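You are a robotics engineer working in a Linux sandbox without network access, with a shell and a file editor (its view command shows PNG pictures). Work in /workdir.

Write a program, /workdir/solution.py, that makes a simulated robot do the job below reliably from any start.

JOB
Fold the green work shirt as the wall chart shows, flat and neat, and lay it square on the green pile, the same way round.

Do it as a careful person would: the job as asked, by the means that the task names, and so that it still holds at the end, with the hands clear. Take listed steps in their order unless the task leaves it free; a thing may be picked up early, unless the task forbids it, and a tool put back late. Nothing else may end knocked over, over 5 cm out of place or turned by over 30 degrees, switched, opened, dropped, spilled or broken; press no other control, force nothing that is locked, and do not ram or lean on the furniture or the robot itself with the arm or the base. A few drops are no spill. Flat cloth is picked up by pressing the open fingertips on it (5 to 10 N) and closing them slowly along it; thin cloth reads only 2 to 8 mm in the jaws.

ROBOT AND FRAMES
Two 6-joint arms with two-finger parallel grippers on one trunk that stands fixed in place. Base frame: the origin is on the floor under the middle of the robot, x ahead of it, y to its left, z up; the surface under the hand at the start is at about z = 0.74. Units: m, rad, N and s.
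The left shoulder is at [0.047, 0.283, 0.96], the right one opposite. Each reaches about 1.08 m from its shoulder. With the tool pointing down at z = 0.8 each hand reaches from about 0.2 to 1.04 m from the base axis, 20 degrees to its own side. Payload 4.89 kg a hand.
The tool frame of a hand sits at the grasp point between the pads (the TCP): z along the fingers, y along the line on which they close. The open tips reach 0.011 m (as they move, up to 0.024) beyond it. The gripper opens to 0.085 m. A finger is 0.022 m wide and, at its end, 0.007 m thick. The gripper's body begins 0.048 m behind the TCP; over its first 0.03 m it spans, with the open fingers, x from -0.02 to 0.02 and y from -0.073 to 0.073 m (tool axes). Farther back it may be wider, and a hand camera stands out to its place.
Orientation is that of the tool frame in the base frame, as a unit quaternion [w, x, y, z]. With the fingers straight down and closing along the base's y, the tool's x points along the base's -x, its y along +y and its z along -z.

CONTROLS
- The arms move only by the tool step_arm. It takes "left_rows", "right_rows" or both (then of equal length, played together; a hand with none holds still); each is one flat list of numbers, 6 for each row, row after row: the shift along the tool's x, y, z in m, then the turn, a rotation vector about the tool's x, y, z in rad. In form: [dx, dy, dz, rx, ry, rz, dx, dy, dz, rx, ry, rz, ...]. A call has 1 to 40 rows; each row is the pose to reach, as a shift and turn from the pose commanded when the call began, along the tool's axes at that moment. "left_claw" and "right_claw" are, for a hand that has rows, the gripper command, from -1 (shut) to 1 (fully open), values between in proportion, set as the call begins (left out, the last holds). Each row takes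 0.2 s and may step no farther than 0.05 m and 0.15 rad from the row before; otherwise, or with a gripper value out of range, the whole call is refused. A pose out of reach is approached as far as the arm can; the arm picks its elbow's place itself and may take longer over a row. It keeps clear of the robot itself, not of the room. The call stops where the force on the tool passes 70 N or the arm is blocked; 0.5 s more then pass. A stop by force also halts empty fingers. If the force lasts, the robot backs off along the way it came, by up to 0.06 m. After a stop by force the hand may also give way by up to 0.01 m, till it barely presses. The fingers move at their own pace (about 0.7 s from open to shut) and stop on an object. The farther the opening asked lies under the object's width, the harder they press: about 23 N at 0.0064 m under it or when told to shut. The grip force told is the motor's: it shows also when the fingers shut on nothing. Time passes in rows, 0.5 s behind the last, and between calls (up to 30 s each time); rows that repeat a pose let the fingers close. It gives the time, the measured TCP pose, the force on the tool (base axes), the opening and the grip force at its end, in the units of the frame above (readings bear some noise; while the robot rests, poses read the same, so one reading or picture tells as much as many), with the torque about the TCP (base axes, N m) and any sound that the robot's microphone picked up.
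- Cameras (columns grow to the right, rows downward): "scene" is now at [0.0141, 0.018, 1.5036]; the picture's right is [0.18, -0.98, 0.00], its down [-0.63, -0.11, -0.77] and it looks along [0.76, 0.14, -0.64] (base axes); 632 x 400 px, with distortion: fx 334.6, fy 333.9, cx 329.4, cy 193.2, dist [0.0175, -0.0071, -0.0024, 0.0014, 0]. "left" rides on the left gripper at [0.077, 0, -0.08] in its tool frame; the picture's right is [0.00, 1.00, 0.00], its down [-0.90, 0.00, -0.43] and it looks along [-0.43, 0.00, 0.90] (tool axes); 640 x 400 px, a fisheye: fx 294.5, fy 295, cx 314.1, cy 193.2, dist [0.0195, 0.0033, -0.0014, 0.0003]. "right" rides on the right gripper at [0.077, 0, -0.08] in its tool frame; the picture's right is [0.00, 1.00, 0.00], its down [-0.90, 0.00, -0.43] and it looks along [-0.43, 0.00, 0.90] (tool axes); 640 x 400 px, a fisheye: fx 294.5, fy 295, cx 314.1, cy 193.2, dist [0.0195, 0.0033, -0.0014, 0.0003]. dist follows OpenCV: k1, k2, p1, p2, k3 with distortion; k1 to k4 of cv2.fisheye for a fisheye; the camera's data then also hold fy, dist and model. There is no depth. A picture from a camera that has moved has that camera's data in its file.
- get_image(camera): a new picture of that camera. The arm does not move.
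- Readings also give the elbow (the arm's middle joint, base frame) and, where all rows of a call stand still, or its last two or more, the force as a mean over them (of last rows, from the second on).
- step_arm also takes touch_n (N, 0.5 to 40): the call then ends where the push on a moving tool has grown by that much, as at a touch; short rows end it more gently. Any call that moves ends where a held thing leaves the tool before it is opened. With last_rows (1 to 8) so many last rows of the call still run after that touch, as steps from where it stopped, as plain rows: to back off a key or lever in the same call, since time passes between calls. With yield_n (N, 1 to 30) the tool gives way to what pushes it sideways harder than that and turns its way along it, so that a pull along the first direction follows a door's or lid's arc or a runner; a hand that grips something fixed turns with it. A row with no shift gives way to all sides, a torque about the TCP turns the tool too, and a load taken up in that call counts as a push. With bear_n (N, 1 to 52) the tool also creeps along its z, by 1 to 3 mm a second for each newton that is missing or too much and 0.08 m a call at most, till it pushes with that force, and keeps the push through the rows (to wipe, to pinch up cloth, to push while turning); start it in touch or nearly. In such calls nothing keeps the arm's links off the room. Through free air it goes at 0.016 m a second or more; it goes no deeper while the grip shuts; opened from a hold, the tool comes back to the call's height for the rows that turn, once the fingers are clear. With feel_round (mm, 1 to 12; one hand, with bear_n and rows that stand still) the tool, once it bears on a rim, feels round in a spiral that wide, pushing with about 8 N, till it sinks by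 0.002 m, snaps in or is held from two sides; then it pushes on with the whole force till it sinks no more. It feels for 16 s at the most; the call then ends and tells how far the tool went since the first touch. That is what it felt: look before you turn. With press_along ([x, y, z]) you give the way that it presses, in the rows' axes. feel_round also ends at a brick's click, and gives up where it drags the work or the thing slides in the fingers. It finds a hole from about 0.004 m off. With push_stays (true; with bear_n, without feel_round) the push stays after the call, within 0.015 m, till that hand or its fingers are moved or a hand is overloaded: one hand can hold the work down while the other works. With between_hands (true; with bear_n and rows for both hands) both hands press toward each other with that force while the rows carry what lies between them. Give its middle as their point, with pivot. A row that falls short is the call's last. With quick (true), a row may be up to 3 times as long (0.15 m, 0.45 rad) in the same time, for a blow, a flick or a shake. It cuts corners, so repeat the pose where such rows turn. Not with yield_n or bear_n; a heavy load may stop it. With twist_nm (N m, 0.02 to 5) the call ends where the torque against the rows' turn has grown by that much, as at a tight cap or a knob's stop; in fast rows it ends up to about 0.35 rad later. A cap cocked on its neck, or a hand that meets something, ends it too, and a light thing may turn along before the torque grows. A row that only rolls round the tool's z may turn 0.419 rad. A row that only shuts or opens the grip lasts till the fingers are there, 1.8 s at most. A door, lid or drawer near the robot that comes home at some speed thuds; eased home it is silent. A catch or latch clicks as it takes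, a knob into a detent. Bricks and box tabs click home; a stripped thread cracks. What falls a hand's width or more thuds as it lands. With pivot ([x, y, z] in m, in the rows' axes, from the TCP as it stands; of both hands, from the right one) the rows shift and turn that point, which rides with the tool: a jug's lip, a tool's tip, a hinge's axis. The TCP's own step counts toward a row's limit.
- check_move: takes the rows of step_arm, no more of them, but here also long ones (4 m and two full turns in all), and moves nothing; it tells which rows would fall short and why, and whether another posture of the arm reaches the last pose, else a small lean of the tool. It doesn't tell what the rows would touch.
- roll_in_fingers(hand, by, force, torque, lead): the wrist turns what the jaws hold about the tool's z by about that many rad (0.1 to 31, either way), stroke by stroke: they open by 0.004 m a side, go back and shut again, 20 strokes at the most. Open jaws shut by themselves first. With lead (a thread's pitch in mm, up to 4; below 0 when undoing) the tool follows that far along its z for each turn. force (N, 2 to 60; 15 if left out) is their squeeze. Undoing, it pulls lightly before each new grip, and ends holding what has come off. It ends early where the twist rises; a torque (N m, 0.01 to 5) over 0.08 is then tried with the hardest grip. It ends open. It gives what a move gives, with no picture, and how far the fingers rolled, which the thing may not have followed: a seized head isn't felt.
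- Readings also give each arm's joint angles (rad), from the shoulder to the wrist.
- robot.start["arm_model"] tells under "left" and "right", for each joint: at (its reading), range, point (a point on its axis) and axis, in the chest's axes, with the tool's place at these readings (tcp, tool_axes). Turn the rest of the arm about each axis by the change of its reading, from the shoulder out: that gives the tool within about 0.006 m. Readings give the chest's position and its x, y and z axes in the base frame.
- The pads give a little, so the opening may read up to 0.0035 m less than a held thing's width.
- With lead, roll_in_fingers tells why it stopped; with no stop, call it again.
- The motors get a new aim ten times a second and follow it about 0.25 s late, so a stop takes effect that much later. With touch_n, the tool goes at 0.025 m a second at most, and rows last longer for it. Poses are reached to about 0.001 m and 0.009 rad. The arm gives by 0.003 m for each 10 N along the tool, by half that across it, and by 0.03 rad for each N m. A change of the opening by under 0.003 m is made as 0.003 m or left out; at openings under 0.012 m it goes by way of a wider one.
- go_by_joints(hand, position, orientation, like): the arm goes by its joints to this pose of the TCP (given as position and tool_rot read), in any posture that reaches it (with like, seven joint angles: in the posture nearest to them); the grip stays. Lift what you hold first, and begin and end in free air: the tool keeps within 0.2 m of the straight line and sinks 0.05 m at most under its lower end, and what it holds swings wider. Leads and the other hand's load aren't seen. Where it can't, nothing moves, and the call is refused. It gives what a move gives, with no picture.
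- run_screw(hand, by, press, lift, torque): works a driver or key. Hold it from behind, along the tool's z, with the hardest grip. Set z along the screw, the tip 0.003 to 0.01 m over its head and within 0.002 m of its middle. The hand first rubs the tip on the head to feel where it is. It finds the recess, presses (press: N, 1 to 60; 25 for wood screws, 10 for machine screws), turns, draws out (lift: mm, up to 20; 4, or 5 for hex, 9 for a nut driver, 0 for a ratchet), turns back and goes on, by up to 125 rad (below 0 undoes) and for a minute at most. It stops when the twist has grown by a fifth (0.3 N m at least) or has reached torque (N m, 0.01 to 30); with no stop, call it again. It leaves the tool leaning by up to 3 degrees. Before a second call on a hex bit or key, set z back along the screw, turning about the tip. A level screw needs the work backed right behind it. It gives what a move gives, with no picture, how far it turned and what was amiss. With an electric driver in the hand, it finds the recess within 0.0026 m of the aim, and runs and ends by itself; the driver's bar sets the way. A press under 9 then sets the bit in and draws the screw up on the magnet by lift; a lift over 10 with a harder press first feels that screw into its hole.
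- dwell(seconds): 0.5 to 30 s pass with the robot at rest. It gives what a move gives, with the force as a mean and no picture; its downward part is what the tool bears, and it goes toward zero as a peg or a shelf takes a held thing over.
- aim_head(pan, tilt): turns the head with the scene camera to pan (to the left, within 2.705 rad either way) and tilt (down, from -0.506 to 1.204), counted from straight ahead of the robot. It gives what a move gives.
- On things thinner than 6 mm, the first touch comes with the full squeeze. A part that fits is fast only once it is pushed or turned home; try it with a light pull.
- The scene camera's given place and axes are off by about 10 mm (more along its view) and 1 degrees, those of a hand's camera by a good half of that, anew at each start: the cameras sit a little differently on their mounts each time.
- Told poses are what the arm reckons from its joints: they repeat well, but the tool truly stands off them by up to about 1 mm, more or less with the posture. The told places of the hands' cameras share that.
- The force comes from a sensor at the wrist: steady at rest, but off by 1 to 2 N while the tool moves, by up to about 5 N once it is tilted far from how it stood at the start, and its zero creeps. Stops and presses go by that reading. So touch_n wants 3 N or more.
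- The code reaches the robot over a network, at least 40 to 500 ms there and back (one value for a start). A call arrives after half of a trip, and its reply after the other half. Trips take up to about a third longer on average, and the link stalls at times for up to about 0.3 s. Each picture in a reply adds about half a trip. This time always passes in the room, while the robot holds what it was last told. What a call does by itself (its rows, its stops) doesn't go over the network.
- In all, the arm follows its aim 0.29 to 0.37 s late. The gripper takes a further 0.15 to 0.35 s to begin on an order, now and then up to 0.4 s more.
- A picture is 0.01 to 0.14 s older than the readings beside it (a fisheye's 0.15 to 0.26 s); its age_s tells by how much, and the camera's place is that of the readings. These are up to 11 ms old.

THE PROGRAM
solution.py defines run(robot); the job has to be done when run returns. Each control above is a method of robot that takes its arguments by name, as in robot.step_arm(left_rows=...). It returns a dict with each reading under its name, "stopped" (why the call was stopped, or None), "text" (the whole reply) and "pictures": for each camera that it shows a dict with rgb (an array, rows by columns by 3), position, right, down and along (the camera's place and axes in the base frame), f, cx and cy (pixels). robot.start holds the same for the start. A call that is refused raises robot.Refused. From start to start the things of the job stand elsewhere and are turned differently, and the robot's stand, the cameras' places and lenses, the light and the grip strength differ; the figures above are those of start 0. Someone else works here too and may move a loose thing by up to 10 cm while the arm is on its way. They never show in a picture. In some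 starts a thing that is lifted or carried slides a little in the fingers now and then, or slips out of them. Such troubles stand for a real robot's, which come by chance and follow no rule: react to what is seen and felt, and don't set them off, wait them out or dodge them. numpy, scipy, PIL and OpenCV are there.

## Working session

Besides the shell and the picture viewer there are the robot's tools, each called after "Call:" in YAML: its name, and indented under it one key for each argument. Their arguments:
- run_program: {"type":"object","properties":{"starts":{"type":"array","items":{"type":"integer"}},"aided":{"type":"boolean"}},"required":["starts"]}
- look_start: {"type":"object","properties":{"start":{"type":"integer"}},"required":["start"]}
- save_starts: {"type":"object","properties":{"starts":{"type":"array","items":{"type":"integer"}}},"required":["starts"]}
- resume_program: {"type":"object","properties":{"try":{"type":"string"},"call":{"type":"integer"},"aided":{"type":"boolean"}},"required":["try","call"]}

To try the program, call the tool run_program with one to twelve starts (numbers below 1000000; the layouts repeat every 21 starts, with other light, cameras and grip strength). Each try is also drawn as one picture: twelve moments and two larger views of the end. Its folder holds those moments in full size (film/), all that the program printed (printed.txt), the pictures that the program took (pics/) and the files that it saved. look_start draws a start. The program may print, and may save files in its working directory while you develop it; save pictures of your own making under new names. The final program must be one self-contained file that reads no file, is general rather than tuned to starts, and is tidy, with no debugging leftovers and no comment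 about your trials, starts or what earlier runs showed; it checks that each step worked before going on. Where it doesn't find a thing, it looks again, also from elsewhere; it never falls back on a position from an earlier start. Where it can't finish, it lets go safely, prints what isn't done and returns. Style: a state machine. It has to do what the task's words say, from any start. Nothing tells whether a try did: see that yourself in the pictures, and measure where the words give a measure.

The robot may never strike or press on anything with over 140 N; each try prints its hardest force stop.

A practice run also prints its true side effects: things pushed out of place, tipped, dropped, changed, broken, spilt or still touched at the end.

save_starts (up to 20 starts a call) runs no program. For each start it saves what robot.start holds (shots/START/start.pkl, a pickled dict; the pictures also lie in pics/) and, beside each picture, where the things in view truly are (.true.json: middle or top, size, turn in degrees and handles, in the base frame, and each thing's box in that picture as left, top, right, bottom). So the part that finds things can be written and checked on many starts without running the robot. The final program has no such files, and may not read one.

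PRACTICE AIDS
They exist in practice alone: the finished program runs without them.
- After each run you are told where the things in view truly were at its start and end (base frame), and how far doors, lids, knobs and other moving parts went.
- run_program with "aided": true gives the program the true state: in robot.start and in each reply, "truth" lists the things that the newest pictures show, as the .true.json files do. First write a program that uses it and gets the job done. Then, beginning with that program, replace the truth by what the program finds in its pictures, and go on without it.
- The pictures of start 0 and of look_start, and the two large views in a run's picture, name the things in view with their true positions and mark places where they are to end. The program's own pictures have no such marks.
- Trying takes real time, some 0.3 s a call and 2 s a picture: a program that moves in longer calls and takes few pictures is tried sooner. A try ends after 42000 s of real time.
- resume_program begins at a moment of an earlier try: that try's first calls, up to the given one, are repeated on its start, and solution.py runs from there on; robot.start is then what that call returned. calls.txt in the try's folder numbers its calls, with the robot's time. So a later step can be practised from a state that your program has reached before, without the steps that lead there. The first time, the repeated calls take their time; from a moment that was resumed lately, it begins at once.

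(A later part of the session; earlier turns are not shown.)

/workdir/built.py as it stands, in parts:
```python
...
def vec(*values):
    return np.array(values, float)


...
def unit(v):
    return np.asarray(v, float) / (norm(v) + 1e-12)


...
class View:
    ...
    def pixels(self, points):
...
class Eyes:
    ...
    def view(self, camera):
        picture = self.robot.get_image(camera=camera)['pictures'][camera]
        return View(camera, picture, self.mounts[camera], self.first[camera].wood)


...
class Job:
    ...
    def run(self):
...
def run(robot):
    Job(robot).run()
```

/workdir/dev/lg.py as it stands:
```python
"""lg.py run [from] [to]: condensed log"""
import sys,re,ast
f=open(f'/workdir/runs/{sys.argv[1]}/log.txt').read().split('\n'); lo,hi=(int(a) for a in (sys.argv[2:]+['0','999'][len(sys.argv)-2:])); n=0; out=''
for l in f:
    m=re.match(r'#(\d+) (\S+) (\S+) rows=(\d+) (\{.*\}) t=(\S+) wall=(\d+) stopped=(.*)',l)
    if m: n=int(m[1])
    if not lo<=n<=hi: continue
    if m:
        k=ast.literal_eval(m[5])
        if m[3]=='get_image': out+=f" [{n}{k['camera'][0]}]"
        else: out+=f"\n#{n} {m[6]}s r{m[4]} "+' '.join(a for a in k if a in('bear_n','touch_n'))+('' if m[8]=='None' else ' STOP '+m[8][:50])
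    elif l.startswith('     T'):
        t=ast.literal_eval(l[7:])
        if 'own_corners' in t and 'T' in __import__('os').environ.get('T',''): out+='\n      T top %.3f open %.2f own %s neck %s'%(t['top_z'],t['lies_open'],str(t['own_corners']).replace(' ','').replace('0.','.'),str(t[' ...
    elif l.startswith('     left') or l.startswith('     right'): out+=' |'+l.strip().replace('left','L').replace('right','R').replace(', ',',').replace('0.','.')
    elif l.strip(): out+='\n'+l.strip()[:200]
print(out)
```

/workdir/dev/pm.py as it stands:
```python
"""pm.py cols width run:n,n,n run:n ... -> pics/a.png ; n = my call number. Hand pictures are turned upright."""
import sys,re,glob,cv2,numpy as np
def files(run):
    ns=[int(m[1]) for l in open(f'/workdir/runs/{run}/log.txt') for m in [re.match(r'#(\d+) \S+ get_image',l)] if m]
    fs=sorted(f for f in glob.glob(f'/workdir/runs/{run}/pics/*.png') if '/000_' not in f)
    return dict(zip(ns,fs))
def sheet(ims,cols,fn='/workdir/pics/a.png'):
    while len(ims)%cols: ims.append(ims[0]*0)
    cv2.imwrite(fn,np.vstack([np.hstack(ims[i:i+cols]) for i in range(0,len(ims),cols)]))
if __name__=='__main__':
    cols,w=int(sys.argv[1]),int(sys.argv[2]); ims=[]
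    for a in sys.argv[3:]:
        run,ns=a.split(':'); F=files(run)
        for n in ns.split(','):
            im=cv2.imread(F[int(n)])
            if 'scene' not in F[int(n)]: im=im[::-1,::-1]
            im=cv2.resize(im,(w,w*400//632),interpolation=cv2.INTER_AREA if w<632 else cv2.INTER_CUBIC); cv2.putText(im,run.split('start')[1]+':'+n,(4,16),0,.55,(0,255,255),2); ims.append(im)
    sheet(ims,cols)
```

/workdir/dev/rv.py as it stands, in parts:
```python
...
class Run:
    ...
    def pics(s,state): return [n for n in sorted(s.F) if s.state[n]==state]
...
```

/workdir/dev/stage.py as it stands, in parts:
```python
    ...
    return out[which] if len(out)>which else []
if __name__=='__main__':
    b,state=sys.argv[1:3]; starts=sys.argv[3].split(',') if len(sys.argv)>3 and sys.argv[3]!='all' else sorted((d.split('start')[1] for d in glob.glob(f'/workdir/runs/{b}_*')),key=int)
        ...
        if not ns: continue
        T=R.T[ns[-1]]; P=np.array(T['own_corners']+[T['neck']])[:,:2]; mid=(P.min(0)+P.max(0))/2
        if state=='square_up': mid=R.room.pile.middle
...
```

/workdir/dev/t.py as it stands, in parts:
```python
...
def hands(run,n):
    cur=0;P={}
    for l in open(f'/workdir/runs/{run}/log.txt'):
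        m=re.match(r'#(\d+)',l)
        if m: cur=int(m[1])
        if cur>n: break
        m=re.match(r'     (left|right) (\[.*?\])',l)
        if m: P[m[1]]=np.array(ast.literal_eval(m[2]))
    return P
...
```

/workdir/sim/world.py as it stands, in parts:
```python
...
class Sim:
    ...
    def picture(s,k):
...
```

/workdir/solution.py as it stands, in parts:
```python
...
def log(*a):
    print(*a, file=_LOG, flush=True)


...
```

View /workdir/pics/b.png

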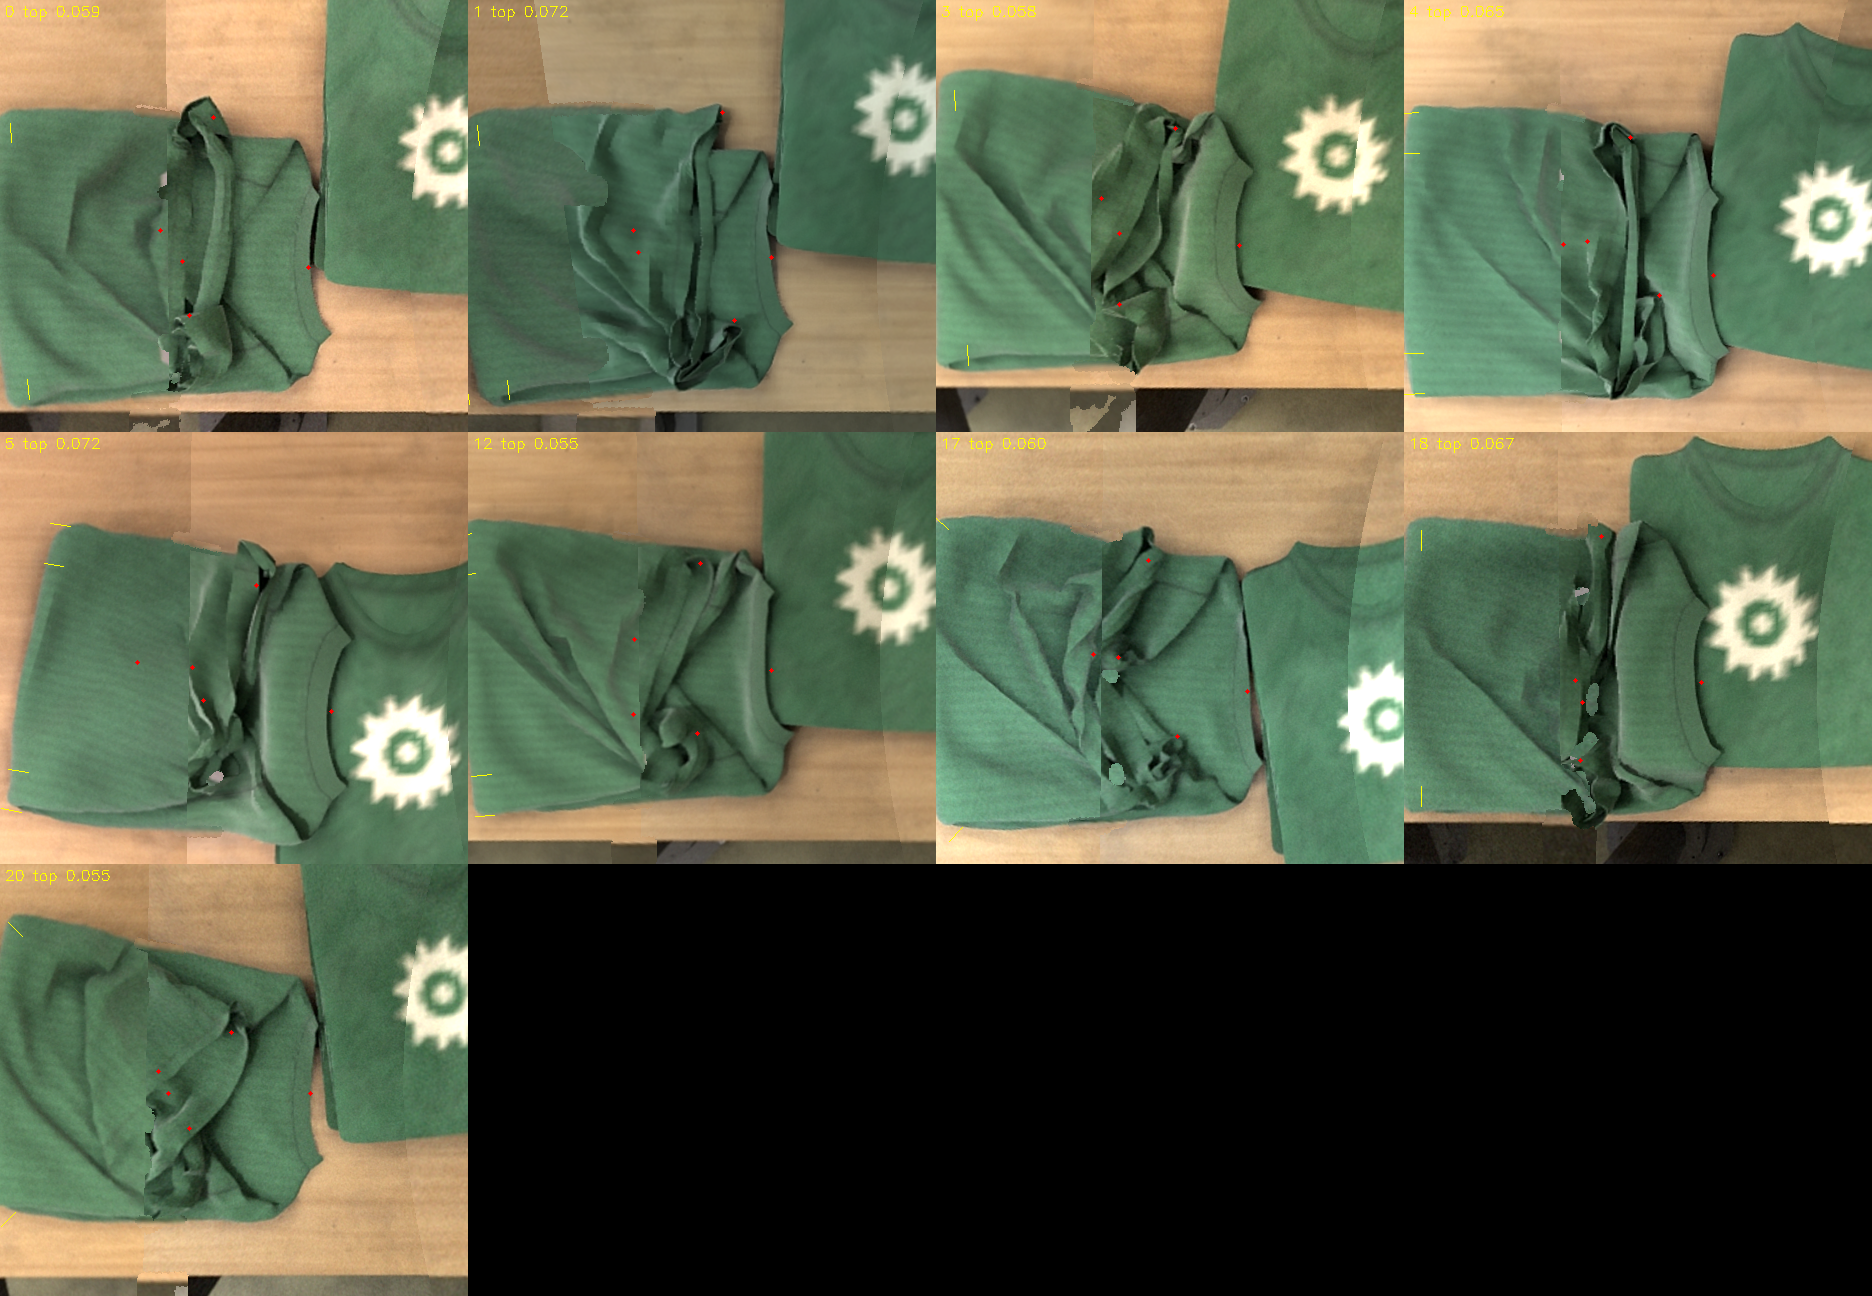

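View /workdir/pics/a.png

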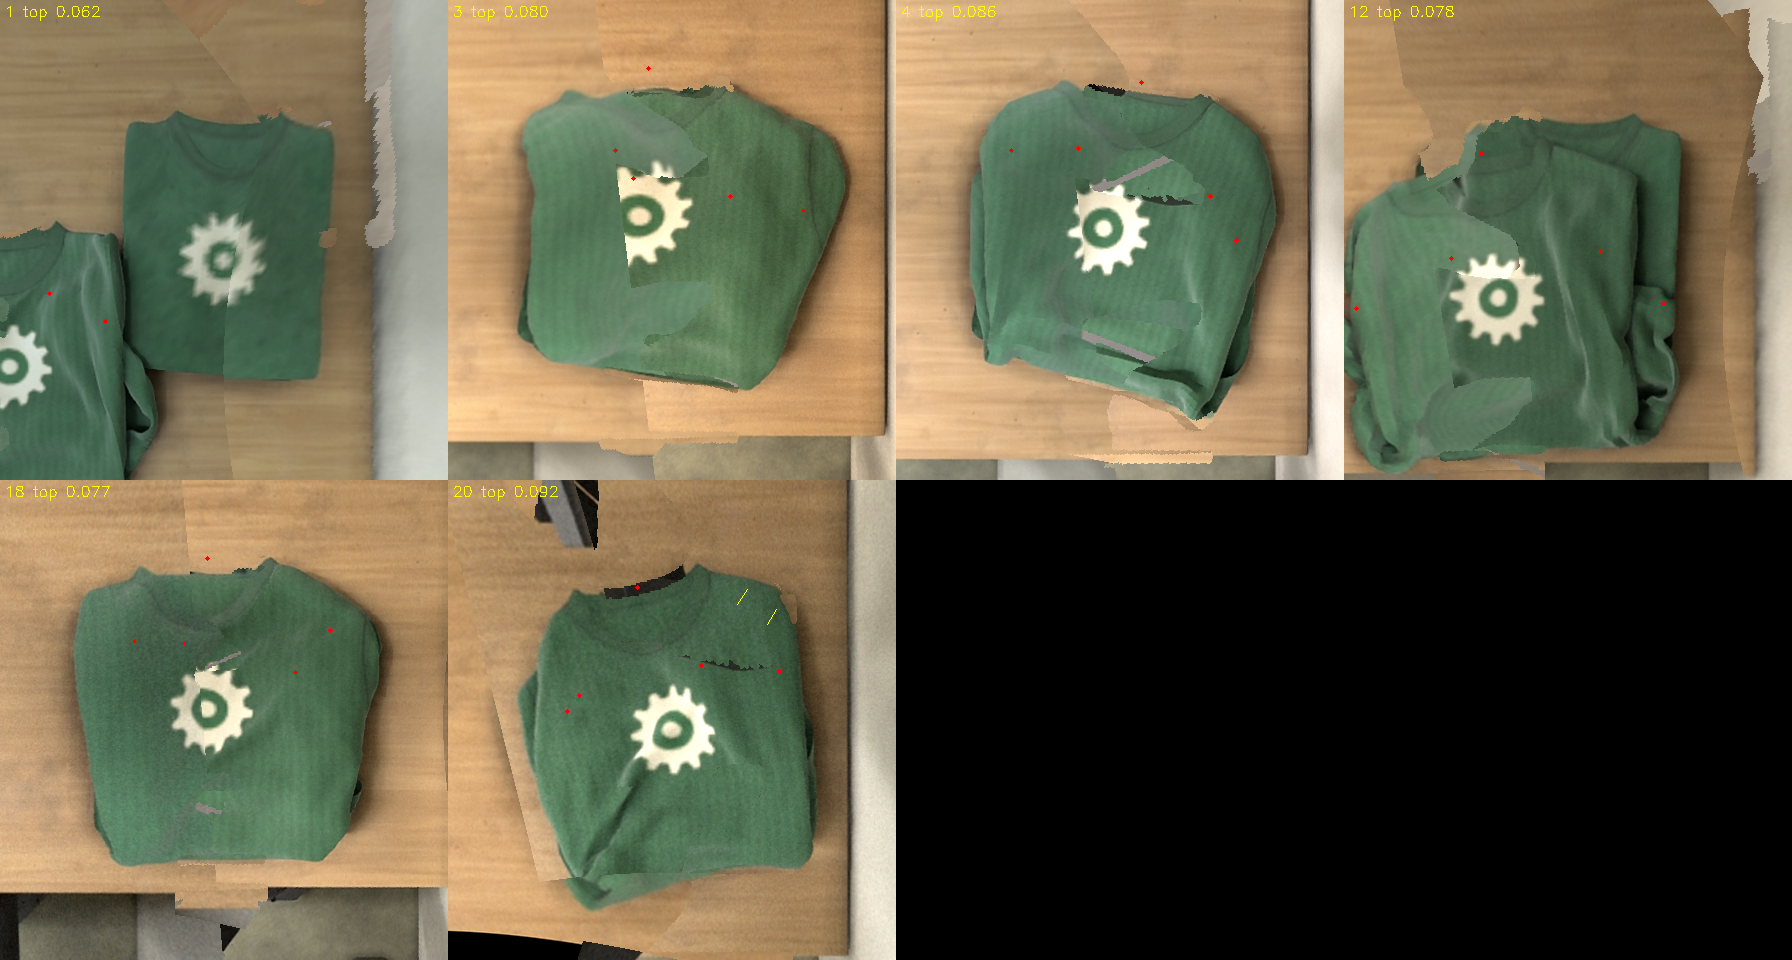

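```bash
cd /workdir && for s in 3 18 4; do python dev/lg.py 007_start$s 60 95 | grep -o "\[[0-9]*[slr]\]\|=====.*" | tr '\n' ' '; echo; done; python dev/pm.py 3 632 007_start3:67,68,69,73,75,76 007_start4:71,72,73,77,79,80
```

```text
[61l] [62r] [67s] ===== turn_over 137.8 [68l] [69r] [71l] [72r] [73s] [75l] [76r] [81s] [83s] ===== square_up 165.8 [84l] [85r] [87l] [88r] [89s] [91l] [92r] 
[60s] [62l] [63r] [68s] ===== turn_over 155.2 [69l] [70r] [72l] [73r] [74s] [76l] [77r] [81s] [83s] ===== square_up 183.9 [84l] [85r] [87l] [88r] [89s] [91l] [92r] 
[61l] [62r] [63s] [65l] [66r] [71s] ===== turn_over 132.2 [72l] [73r] [75l] [76r] [77s] [79l] [80r] [85s] [87s] ===== square_up 157.9 [88l] [89r] [91l] [92r] [93s] [95l] 
```

View /workdir/pics/a.png

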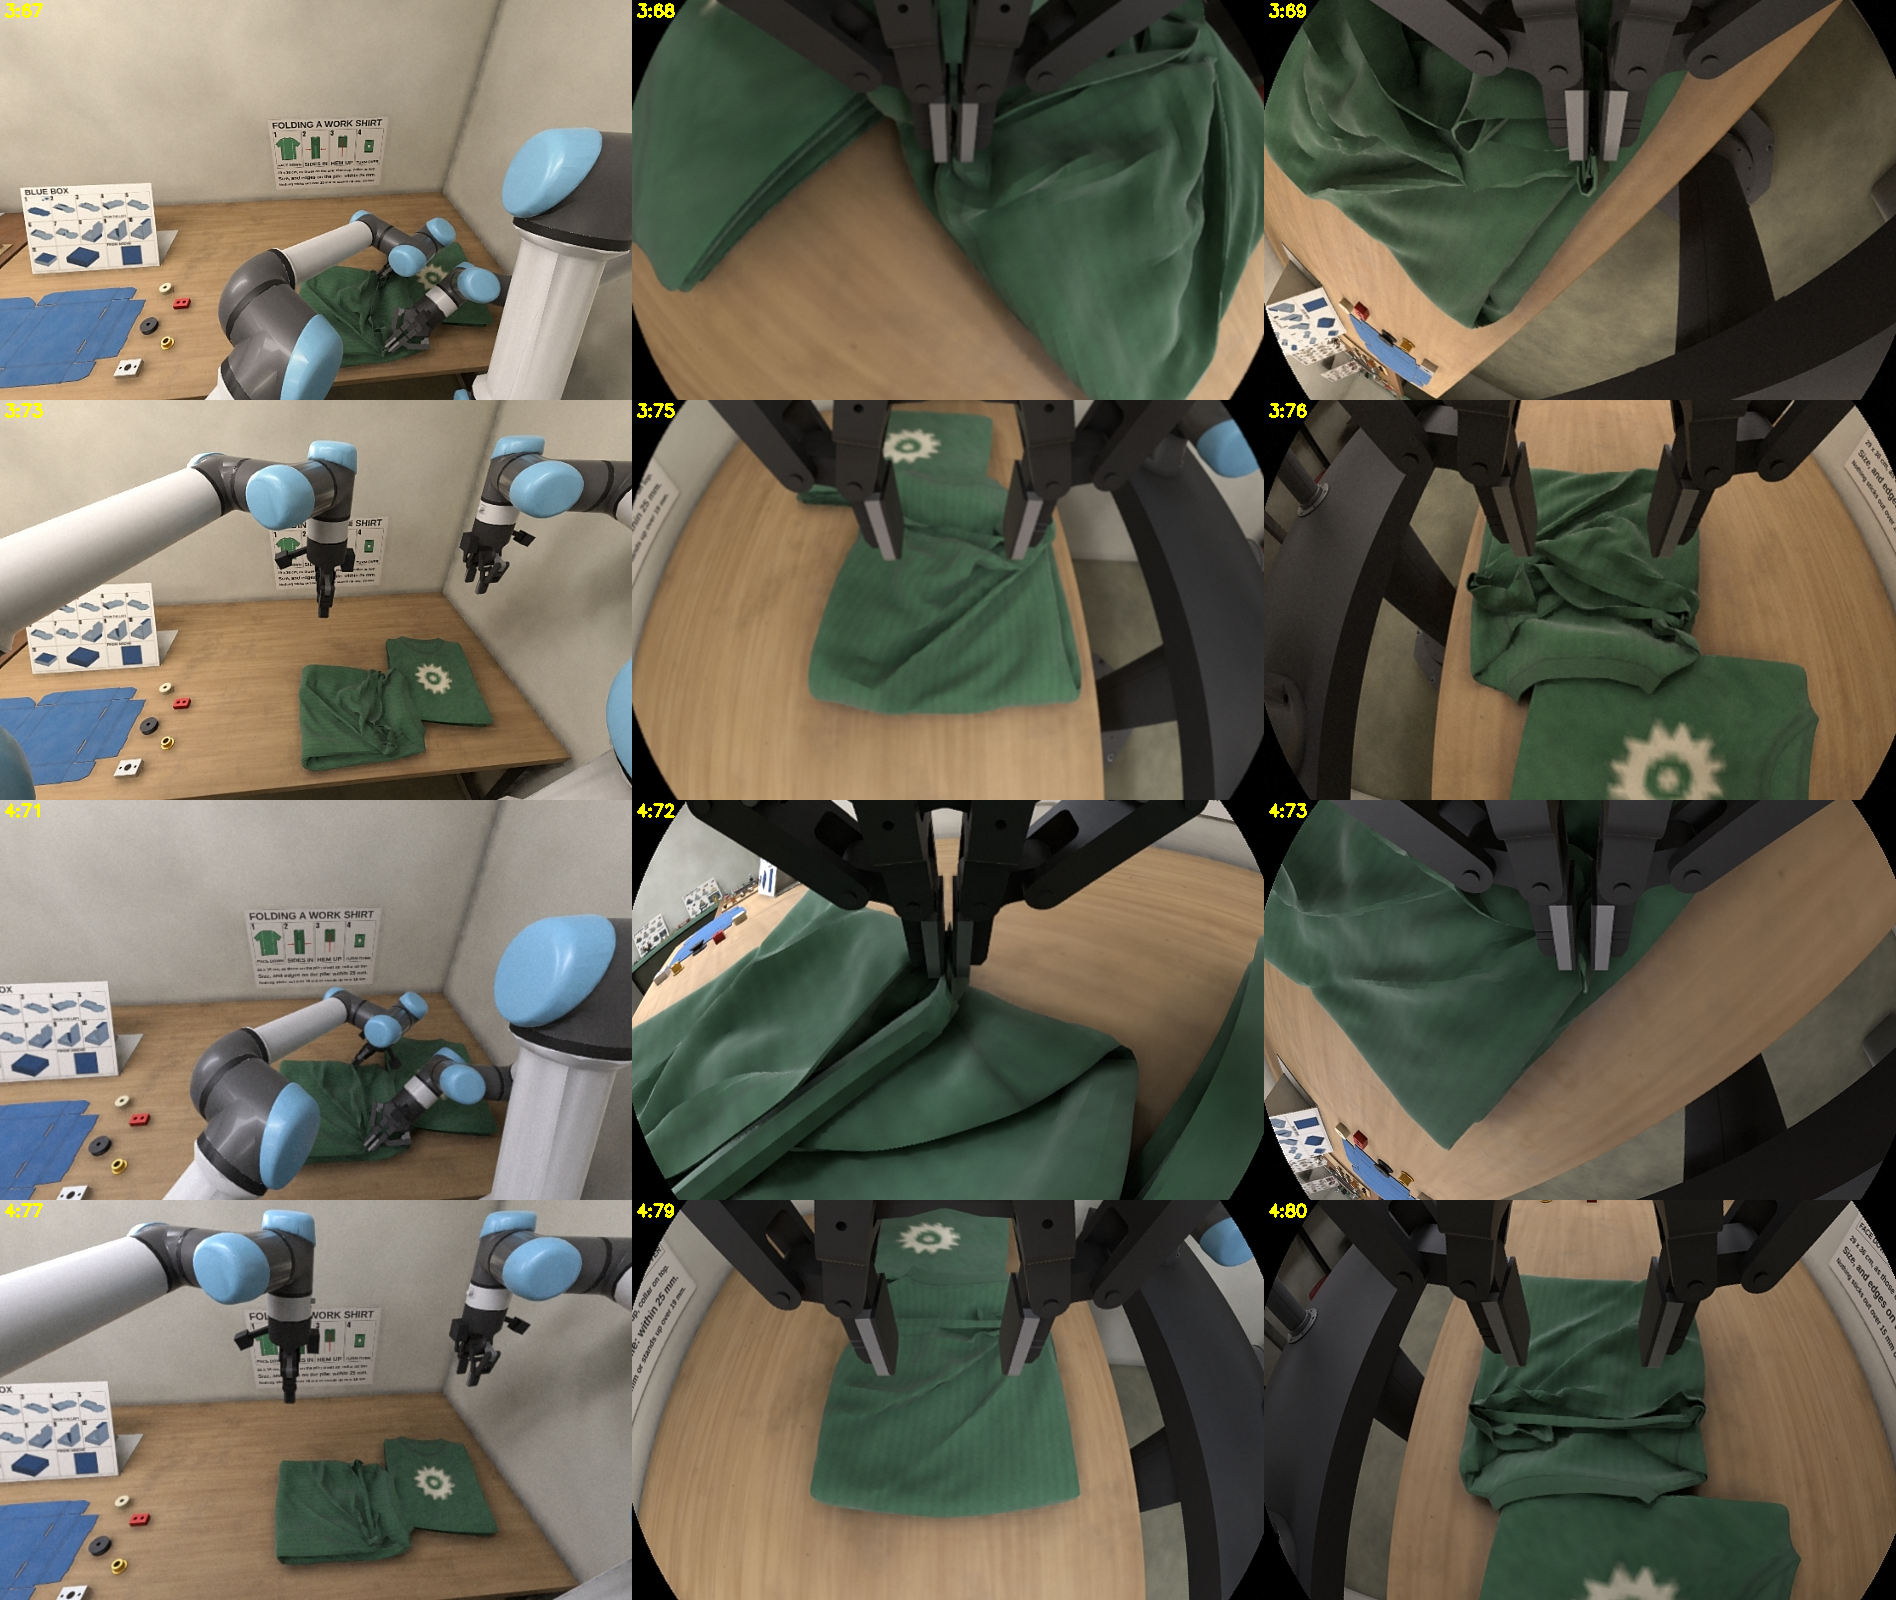

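```bash
cd /workdir && python dev/pm.py 3 632 007_start3:81,83,89 007_start18:81,83,89 007_start4:85,87,93 007_start0:85,87 007_start20:82
```

```text
(no output)
```

View /workdir/pics/a.png

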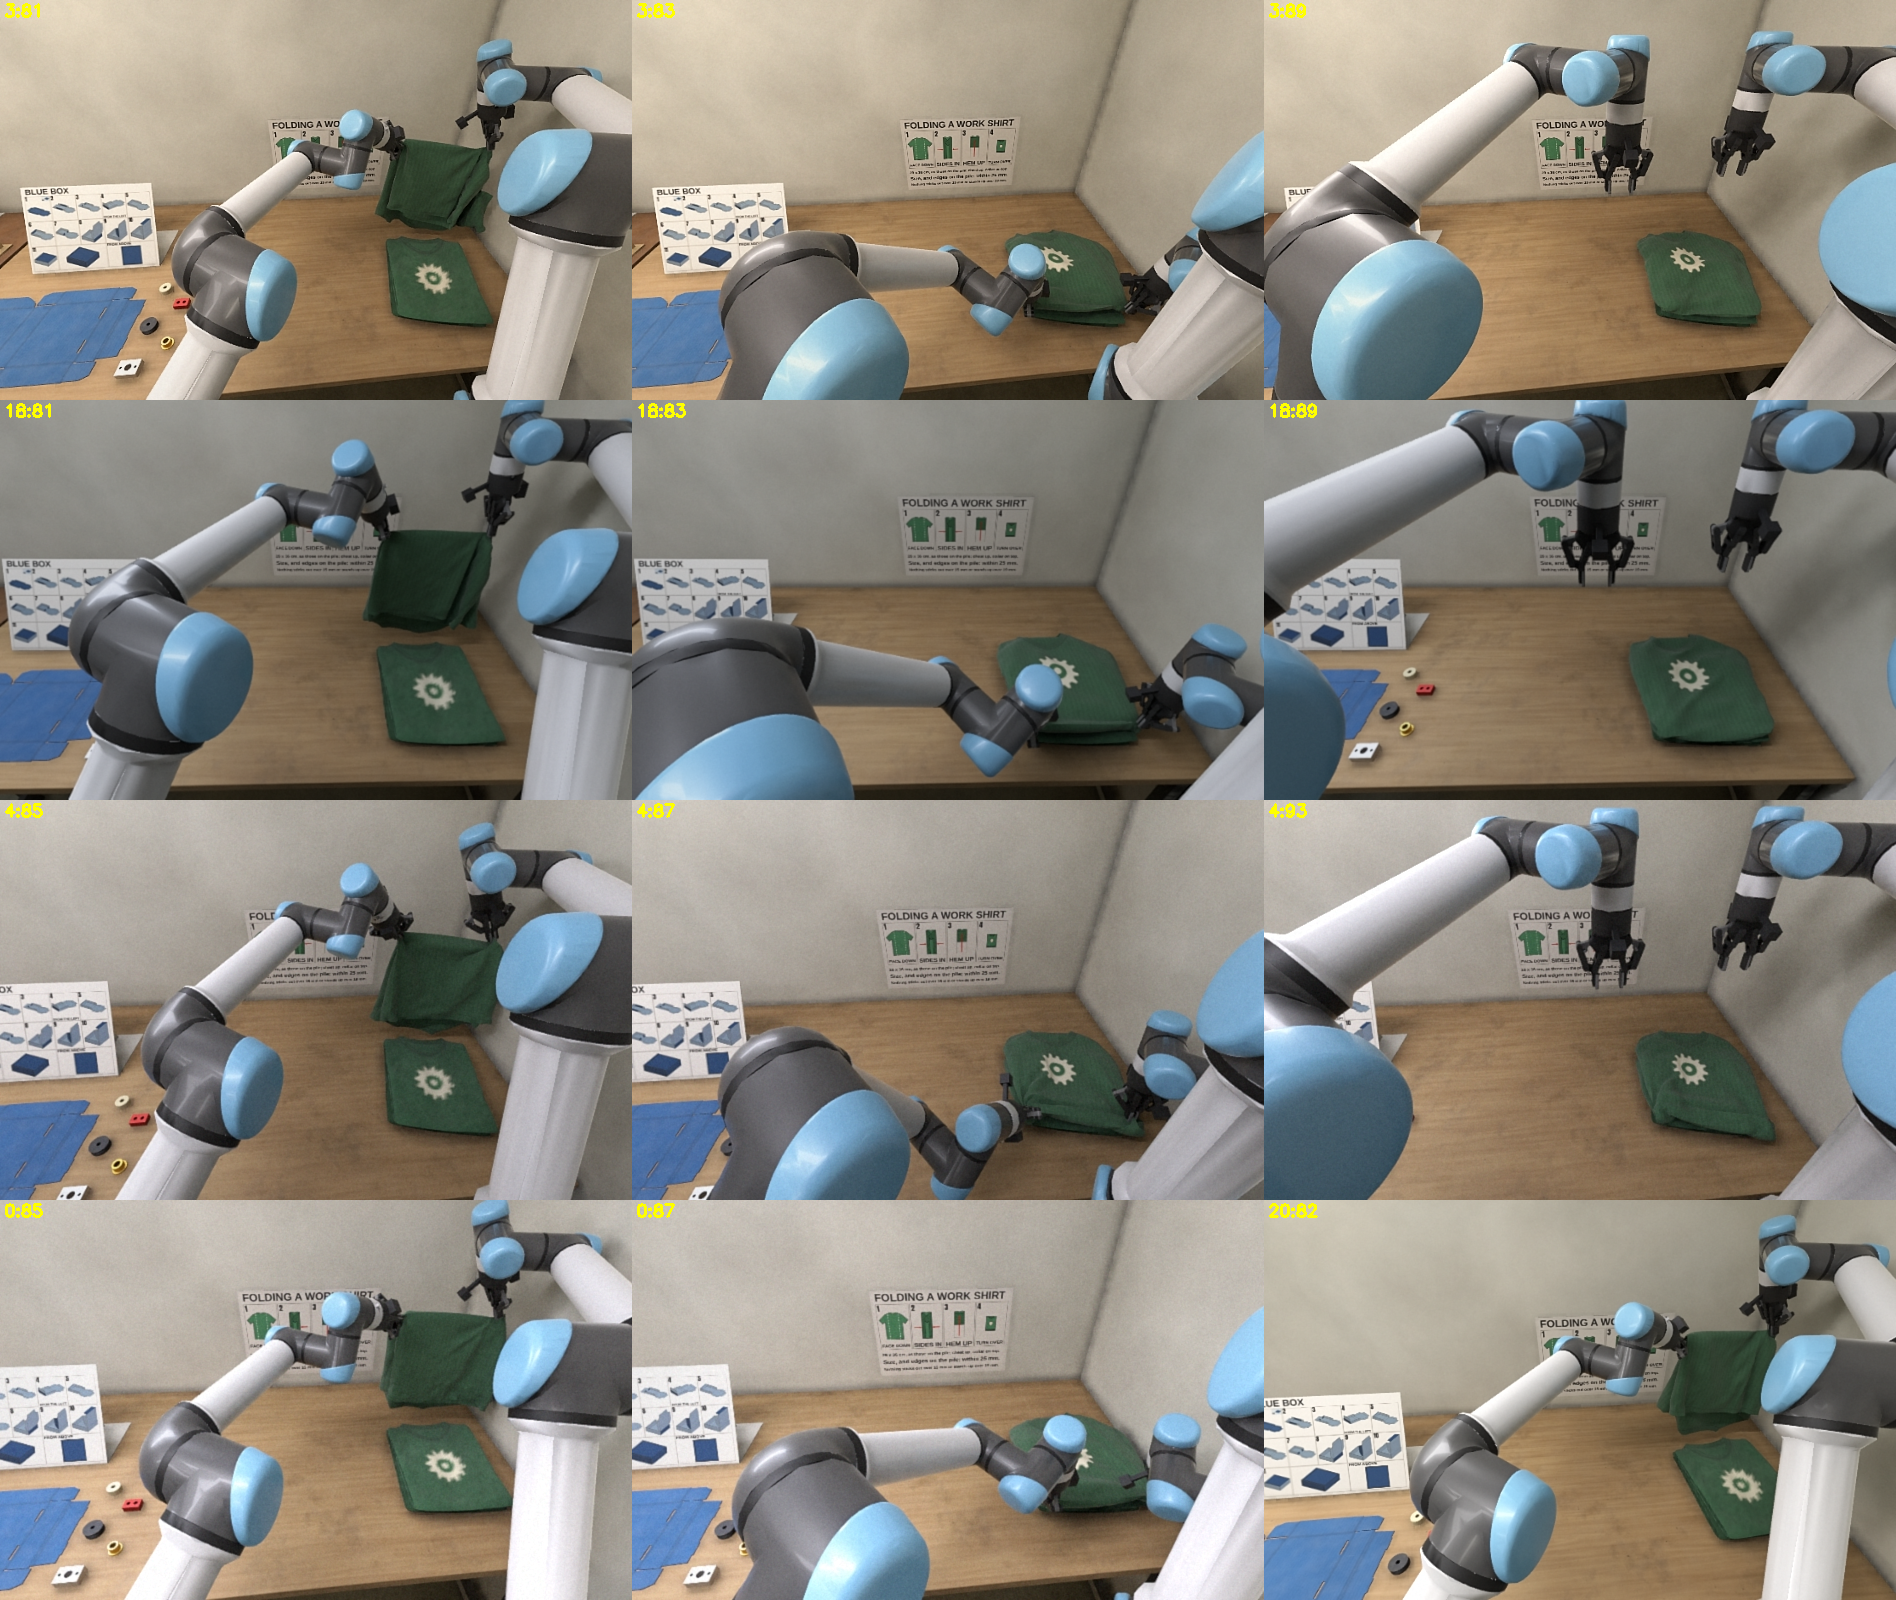

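```bash
cd /workdir && for s in 8 18 4; do python dev/lg.py 007_start$s 50 66 | cut -c1-170; done; python dev/pm.py 3 632 007_start8:55,57,64 007_start18:54,56,63 007_start4:57,59,66
```

```text
 [50r]
UNLIKE the shirt does not lie face down with one side in
pinch {'left': ([0.659, 0.326, 0.743], -1.58), 'right': ([0.815, -0.173, 0.743], 1.33)}
#51 105.4s r7  |L [.6594,.3266,.7642] F [.0,-.3,4.6] w .0449 |R [.8152,-.1731,.764] F [.9,.2,2.1] w .0452
#52 106.7s r1 bear_n |L [.6594,.3266,.7641] F [-.2,.0,4.9] w .0449 |R [.8153,-.1731,.7637] F [.7,.0,4.1] w .0452
#53 112.7s r1 bear_n |L [.6591,.3257,.7665] F [-.9,-.6,5.6] w .0056 |R [.8152,-.1723,.766] F [-1.2,.0,6.7] w .0036
#54 116.0s r11  |L [.6452,.3258,.7809] F [.7,-1.6,-1.3] w .0052 |R [.5026,-.1716,.7809] F [.8,-2.8,-1.1] w .0032 [55s]
===== fold_hem_up 116.0 [56l] [57r]
#58 122.1s r12  |L [.4985,.1679,1.1799] F [.2,.2,.8] w .0452 |R [.4993,-.1704,1.1803] F [.7,.0,.1] w .0452 [59l] [60r] [61s]
#62 125.8s r4  |L [.4994,.1991,1.0033] F [.8,-.9,.8] w .0452 |R [.4982,-.2011,1.0031] F [.8,-.1,.3] w .0452 [63l] [64r]
pinch {'left': ([0.611, 0.321, 0.745], -2.4), 'right': ([0.384, 0.313, 0.745], -0.83)}
#65 130.1s r9  |L [.6137,.3245,.7651] F [.3,.3,1.1] w .0452 |R [.3906,.3063,.7671] F [-.5,.6,7.0] w .0456
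#66 131.4s r1 bear_n |L [.6137,.3242,.7644] F [.9,.1,2.7] w .0452 |R [.3905,.3063,.7671] F [-.6,.3,7.6] w .0456

#50 115.8s r7  |L [.6945,.3609,.7643] F [.0,.9,3.0] w .0449 |R [.8645,-.1294,.7642] F [.8,.3,1.4] w .0449
#51 117.2s r1 bear_n |L [.6945,.3609,.7642] F [.3,1.0,4.2] w .0451 |R [.8646,-.1293,.7638] F [.7,.1,4.4] w .0451
#52 123.4s r1 bear_n |L [.6938,.361,.7668] F [-.9,1.1,7.2] w .0059 |R [.8652,-.1288,.766] F [-1.1,.1,5.6] w .0044
#53 126.9s r11  |L [.6665,.3606,.7812] F [-.1,.6,-.9] w .0053 |R [.5007,-.1242,.7802] F [1.0,.7,.3] w .004 [54s]
===== fold_hem_up 126.9 [55l] [56r]
#57 133.5s r12  |L [.5239,.2057,1.1805] F [.4,.2,.2] w .0451 |R [.5234,-.1318,1.18] F [.1,1.1,-.1] w .0451 [58l] [59r] [60s]
#61 137.7s r4  |L [.5242,.2373,1.0028] F [.0,.1,.1] w .0451 |R [.5245,-.163,1.0029] F [-.2,1.3,-.7] w .0451 [62l] [63r]
pinch {'left': ([0.672, 0.352, 0.745], -2.42), 'right': ([0.41, 0.36, 0.745], -0.85)}
#64 143.1s r12  |L [.6738,.3524,.7663] F [.6,.5,.5] w .0451 |R [.4112,.3592,.7663] F [.6,.6,3.5] w .0451
#65 144.4s r1 bear_n |L [.6737,.3524,.7646] F [.1,.2,1.1] w .0451 |R [.4112,.3592,.7662] F [.8,.3,4.1] w .0451
#66 150.6s r1 bear_n |L [.6739,.353,.7664] F [-1.1,.4,7.4] w .0035 |R [.4111,.3589,.7685] F [.7,2.0,6.7] w .0044

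#50 97.7s r4  |L [.5901,.2526,1.003] F [-.3,.4,-.2] w .0448 |R [.5903,-.1473,1.0031] F [.2,.1,.0] w .0451 [51l] [52r]
UNLIKE the shirt does not lie face down with one side in
pinch {'left': ([0.667, 0.375, 0.743], -2.27), 'right': ([0.822, -0.12, 0.743], 3.04)}
#53 101.2s r9  |L [.6719,.38,.7641] F [.5,-.9,1.9] w .0448 |R [.8275,-.1207,.7648] F [-.1,1.2,3.3] w .0451
#54 102.2s r1 bear_n |L [.672,.3799,.764] F [-.9,-1.7,7.0] w .0451 |R [.8272,-.1208,.7646] F [1.1,.9,6.1] w .0455
#55 108.1s r1 bear_n |L [.6719,.3807,.7661] F [-1.0,1.9,7.4] w .0024 |R [.8276,-.1215,.767] F [.9,.4,6.1] w .0046
#56 111.4s r12  |L [.6342,.3741,.7749] F [1.6,-2.1,-1.2] w .0024 |R [.4848,-.116,.7761] F [.4,-1.1,1.8] w .0046 [57s]
===== fold_hem_up 111.4 [58l] [59r]
#60 117.2s r15  |L [.4956,.2201,1.1808] F [-.2,.9,-.2] w .0448 |R [.4951,-.1159,1.1798] F [.1,-.8,.0] w .0451 [61l] [62r] [63s]
#64 119.9s r4  |L [.498,.2519,1.0033] F [-.3,.2,-.2] w .0448 |R [.4978,-.1475,1.0028] F [.3,-.1,.3] w .0451 [65l] [66r]
pinch {'left': ([0.643, 0.373, 0.745], -2.38), 'right': ([0.375, 0.372, 0.745], -0.81)}
```

View /workdir/pics/a.png

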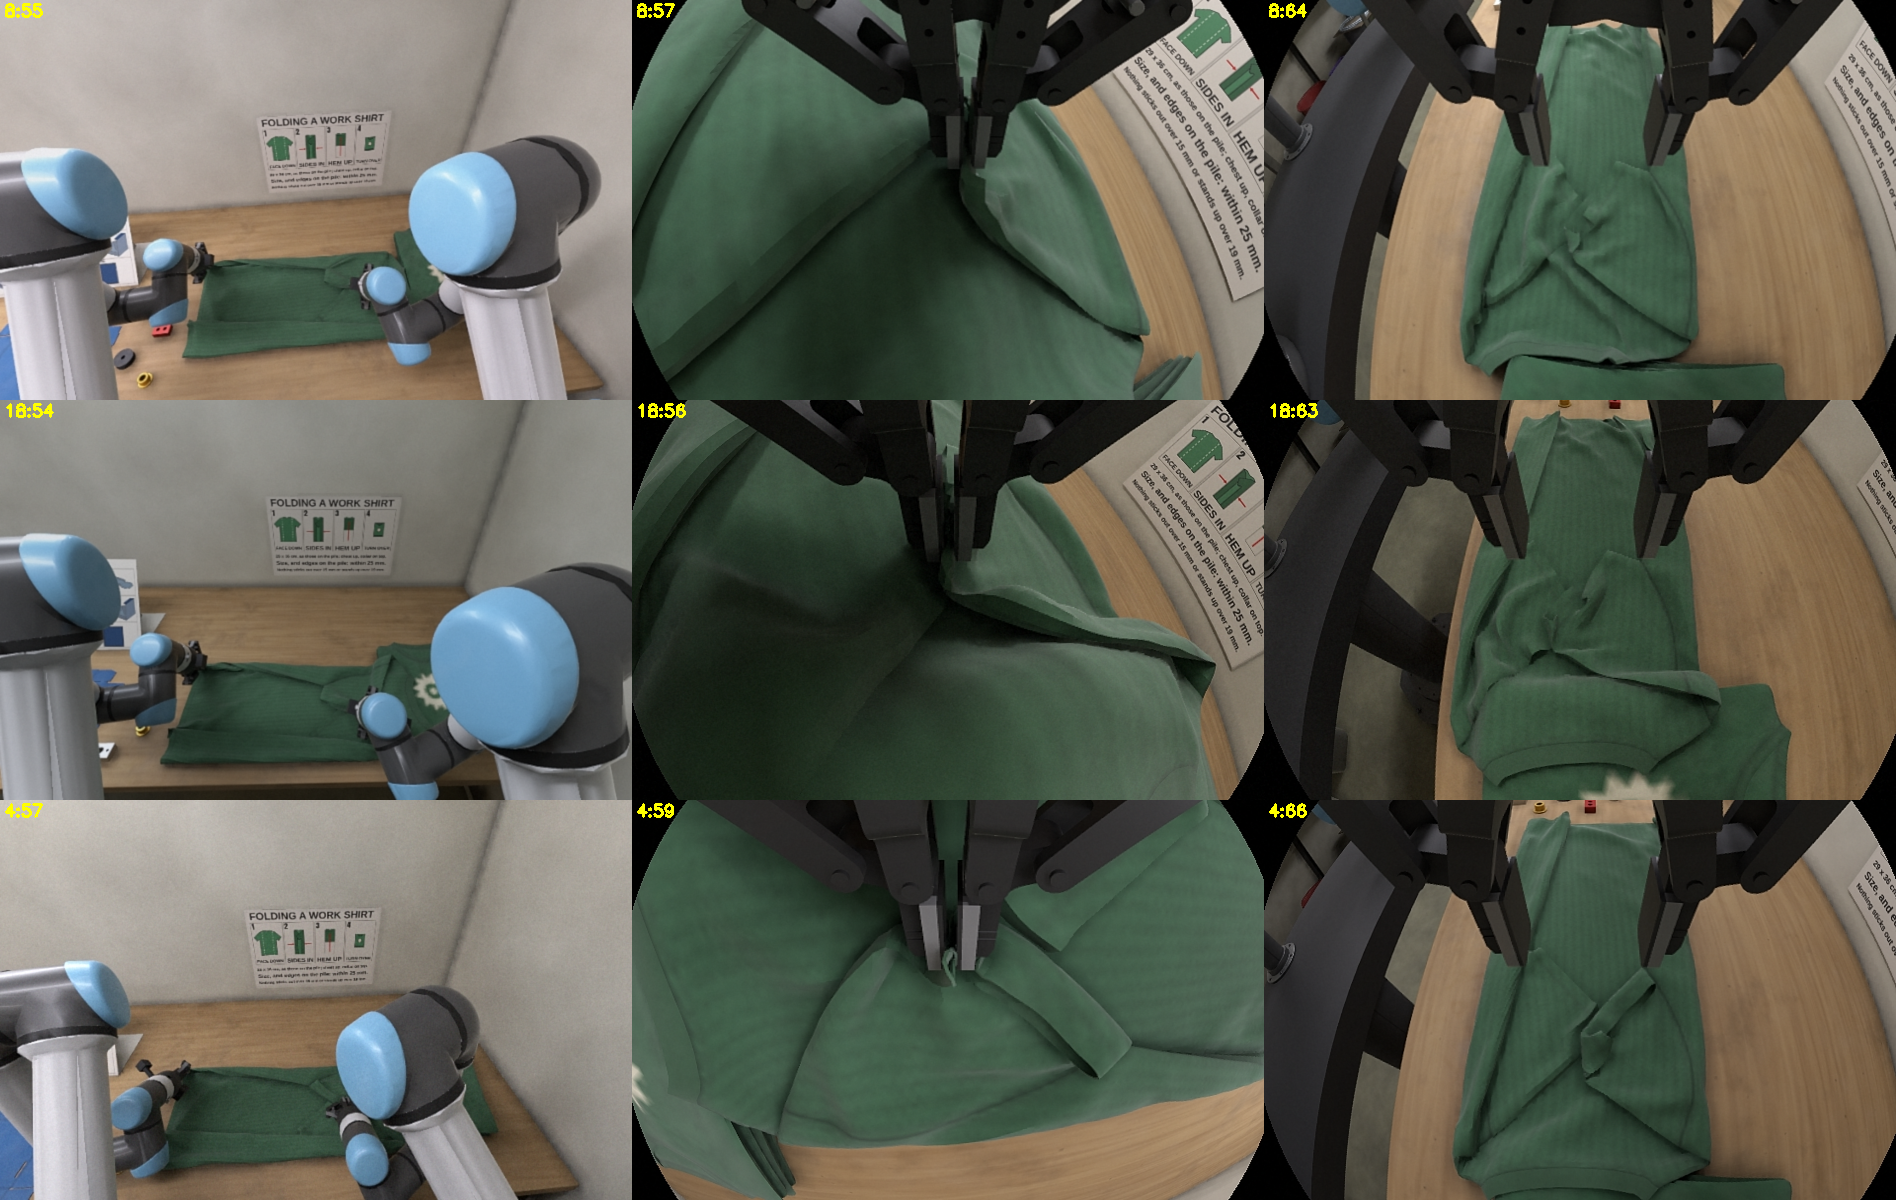

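```bash
cd /workdir/dev && cat > hang.py <<'EOF'
from stage import *
def hands(run,n):
    cur=0;P={}
    for l in open(f'/workdir/runs/{run}/log.txt'):
        m=re.match(r'#(\d+)',l)
        if m: cur=int(m[1])
        if cur>n: break
        m=re.match(r'     (left|right) (\[.*?\])',l)
        if m: P[m[1]]=np.array(ast.literal_eval(m[2]))
    return P
def upright(R,n,k=900,w=.5,h=.46,gain=1.6):
    v=R.view(n); P=hands(R.run,n); mid=(P['left']+P['right'])/2; e=unit((P['right']-P['left'])*[1,1,0])
    s=(np.arange(int(w*k))/k-w/2); z=.03-np.arange(int(h*k))/k
    pts=(mid+s[None,:,None]*e+z[:,None,None]*vec(0,0,1)).astype('f4'); u,ww=v.pixels(pts)
    im=np.ascontiguousarray(np.clip(cv2.remap(v.picture['rgb'],u,ww,cv2.INTER_CUBIC)*gain,0,255).astype('u1')[...,::-1])
    T=R.T[n]
    for q in T['own_corners']+[T['neck']]: q=np.array(q)-mid; cv2.circle(im,(int((q@e+w/2)*k),int((.03-q[2])*k)),3,(0,0,255),-1)
    for a in(-.143,.143): im[::6,int((a+w/2)*k)]=255
    f=vec(-e[1],e[0],0)
    print(R.run,n,'own (right,fwd,up)',[np.round([(q-mid)@e,(q-mid)@f,q[2]-mid[2]],3).tolist() for q in np.array(T['own_corners']+[T['neck']])])
    cv2.putText(im,R.run[9:],(4,16),0,.55,(0,255,255),2)
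    return im
if __name__=='__main__':
    ims=[]
    for s in sys.argv[2].split(','):
        R=Run(f'{sys.argv[1]}_start{s}'); ns=[n for n in R.pics('turn_over') if 'scene' in R.F[n]]; ims.append(upright(R,ns[-2]))
    sheet(ims,4)
EOF
python hang.py 007 0,1,3,4,12,17,18,20; grep -h "pushed\|moved" ../runs/007_start{1,18,0}/printed.txt | head; grep "     T" ../runs/007_start1/log.txt | head -5 | cut -c1-300
```

```text
007_start0 85 own (right,fwd,up) [[-0.104, 0.001, -0.294], [0.16, -0.068, -0.304], [0.147, -0.002, -0.306], [-0.044, 0.011, -0.243], [-0.044, 0.051, -0.36]]
007_start1 83 own (right,fwd,up) [[-0.077, -0.002, -0.294], [0.128, -0.071, -0.302], [0.055, -0.003, -0.289], [-0.045, -0.001, -0.242], [-0.033, 0.042, -0.366]]
007_start3 81 own (right,fwd,up) [[-0.076, -0.001, -0.286], [0.07, -0.044, -0.285], [0.203, -0.054, -0.327], [-0.053, -0.006, -0.253], [-0.067, 0.053, -0.379]]
007_start4 85 own (right,fwd,up) [[-0.114, -0.024, -0.318], [0.19, -0.085, -0.264], [0.104, -0.032, -0.276], [-0.053, -0.002, -0.294], [-0.015, 0.011, -0.38]]
007_start12 82 own (right,fwd,up) [[-0.101, -0.014, -0.308], [0.196, -0.072, -0.275], [0.114, -0.043, -0.304], [-0.048, 0.04, -0.275], [-0.023, 0.049, -0.378]]
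007_start17 82 own (right,fwd,up) [[-0.161, -0.029, -0.274], [0.166, -0.067, -0.243], [0.07, -0.033, -0.262], [-0.064, -0.042, -0.249], [-0.038, -0.009, -0.365]]
007_start18 81 own (right,fwd,up) [[-0.101, 0.009, -0.298], [0.095, -0.039, -0.303], [0.125, -0.022, -0.324], [-0.04, 0.013, -0.279], [-0.031, 0.032, -0.393]]
007_start20 82 own (right,fwd,up) [[-0.113, -0.03, -0.248], [0.158, -0.056, -0.285], [0.058, -0.023, -0.273], [-0.095, -0.027, -0.253], [-0.017, -0.02, -0.352]]
     T {'name': 'green work shirt', 'centre': [0.713, -0.326, 0.781], 'corners': [[0.573, -0.285, 0.752], [0.7, -0.439, 0.769], [0.854, -0.326, 0.742], [0.717, -0.206, 0.747]], 'top_z': 0.881, 'own_corners': [[0.576, -0.284, 0.742], [0.713, -0.307, 0.741], [0.628, -0.404, 0.743], [0.642, -0.248, 0.7
     T {'name': 'green work shirt', 'centre': [0.715, -0.326, 0.779], 'corners': [[0.573, -0.288, 0.744], [0.693, -0.439, 0.771], [0.854, -0.327, 0.742], [0.73, -0.207, 0.751]], 'top_z': 0.88, 'own_corners': [[0.576, -0.278, 0.741], [0.713, -0.307, 0.741], [0.628, -0.404, 0.743], [0.643, -0.247, 0.7
     T {'name': 'green work shirt', 'centre': [0.715, -0.326, 0.779], 'corners': [[0.574, -0.288, 0.745], [0.693, -0.439, 0.771], [0.854, -0.327, 0.742], [0.73, -0.207, 0.751]], 'top_z': 0.88, 'own_corners': [[0.576, -0.278, 0.741], [0.713, -0.307, 0.741], [0.628, -0.404, 0.743], [0.643, -0.247, 0.7
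     T {'name': 'green work shirt', 'centre': [0.715, -0.325, 0.779], 'corners': [[0.569, -0.29, 0.741], [0.702, -0.439, 0.769], [0.854, -0.327, 0.741], [0.729, -0.206, 0.75]], 'top_z': 0.88, 'own_corners': [[0.569, -0.29, 0.741], [0.713, -0.307, 0.741], [0.628, -0.404, 0.744], [0.643, -0.247, 0.741
     T {'name': 'green work shirt', 'centre': [0.577, -0.275, 1.115], 'corners': [[0.582, 0.086, 1.275], [0.578, -0.488, 1.18], [0.646, -0.45, 1.139], [0.582, 0.086, 1.275]], 'top_z': 1.295, 'own_corners': [[0.582, 0.086, 1.275], [0.557, -0.058, 0.867], [0.597, -0.367, 0.971], [0.637, -0.349, 0.973]
```

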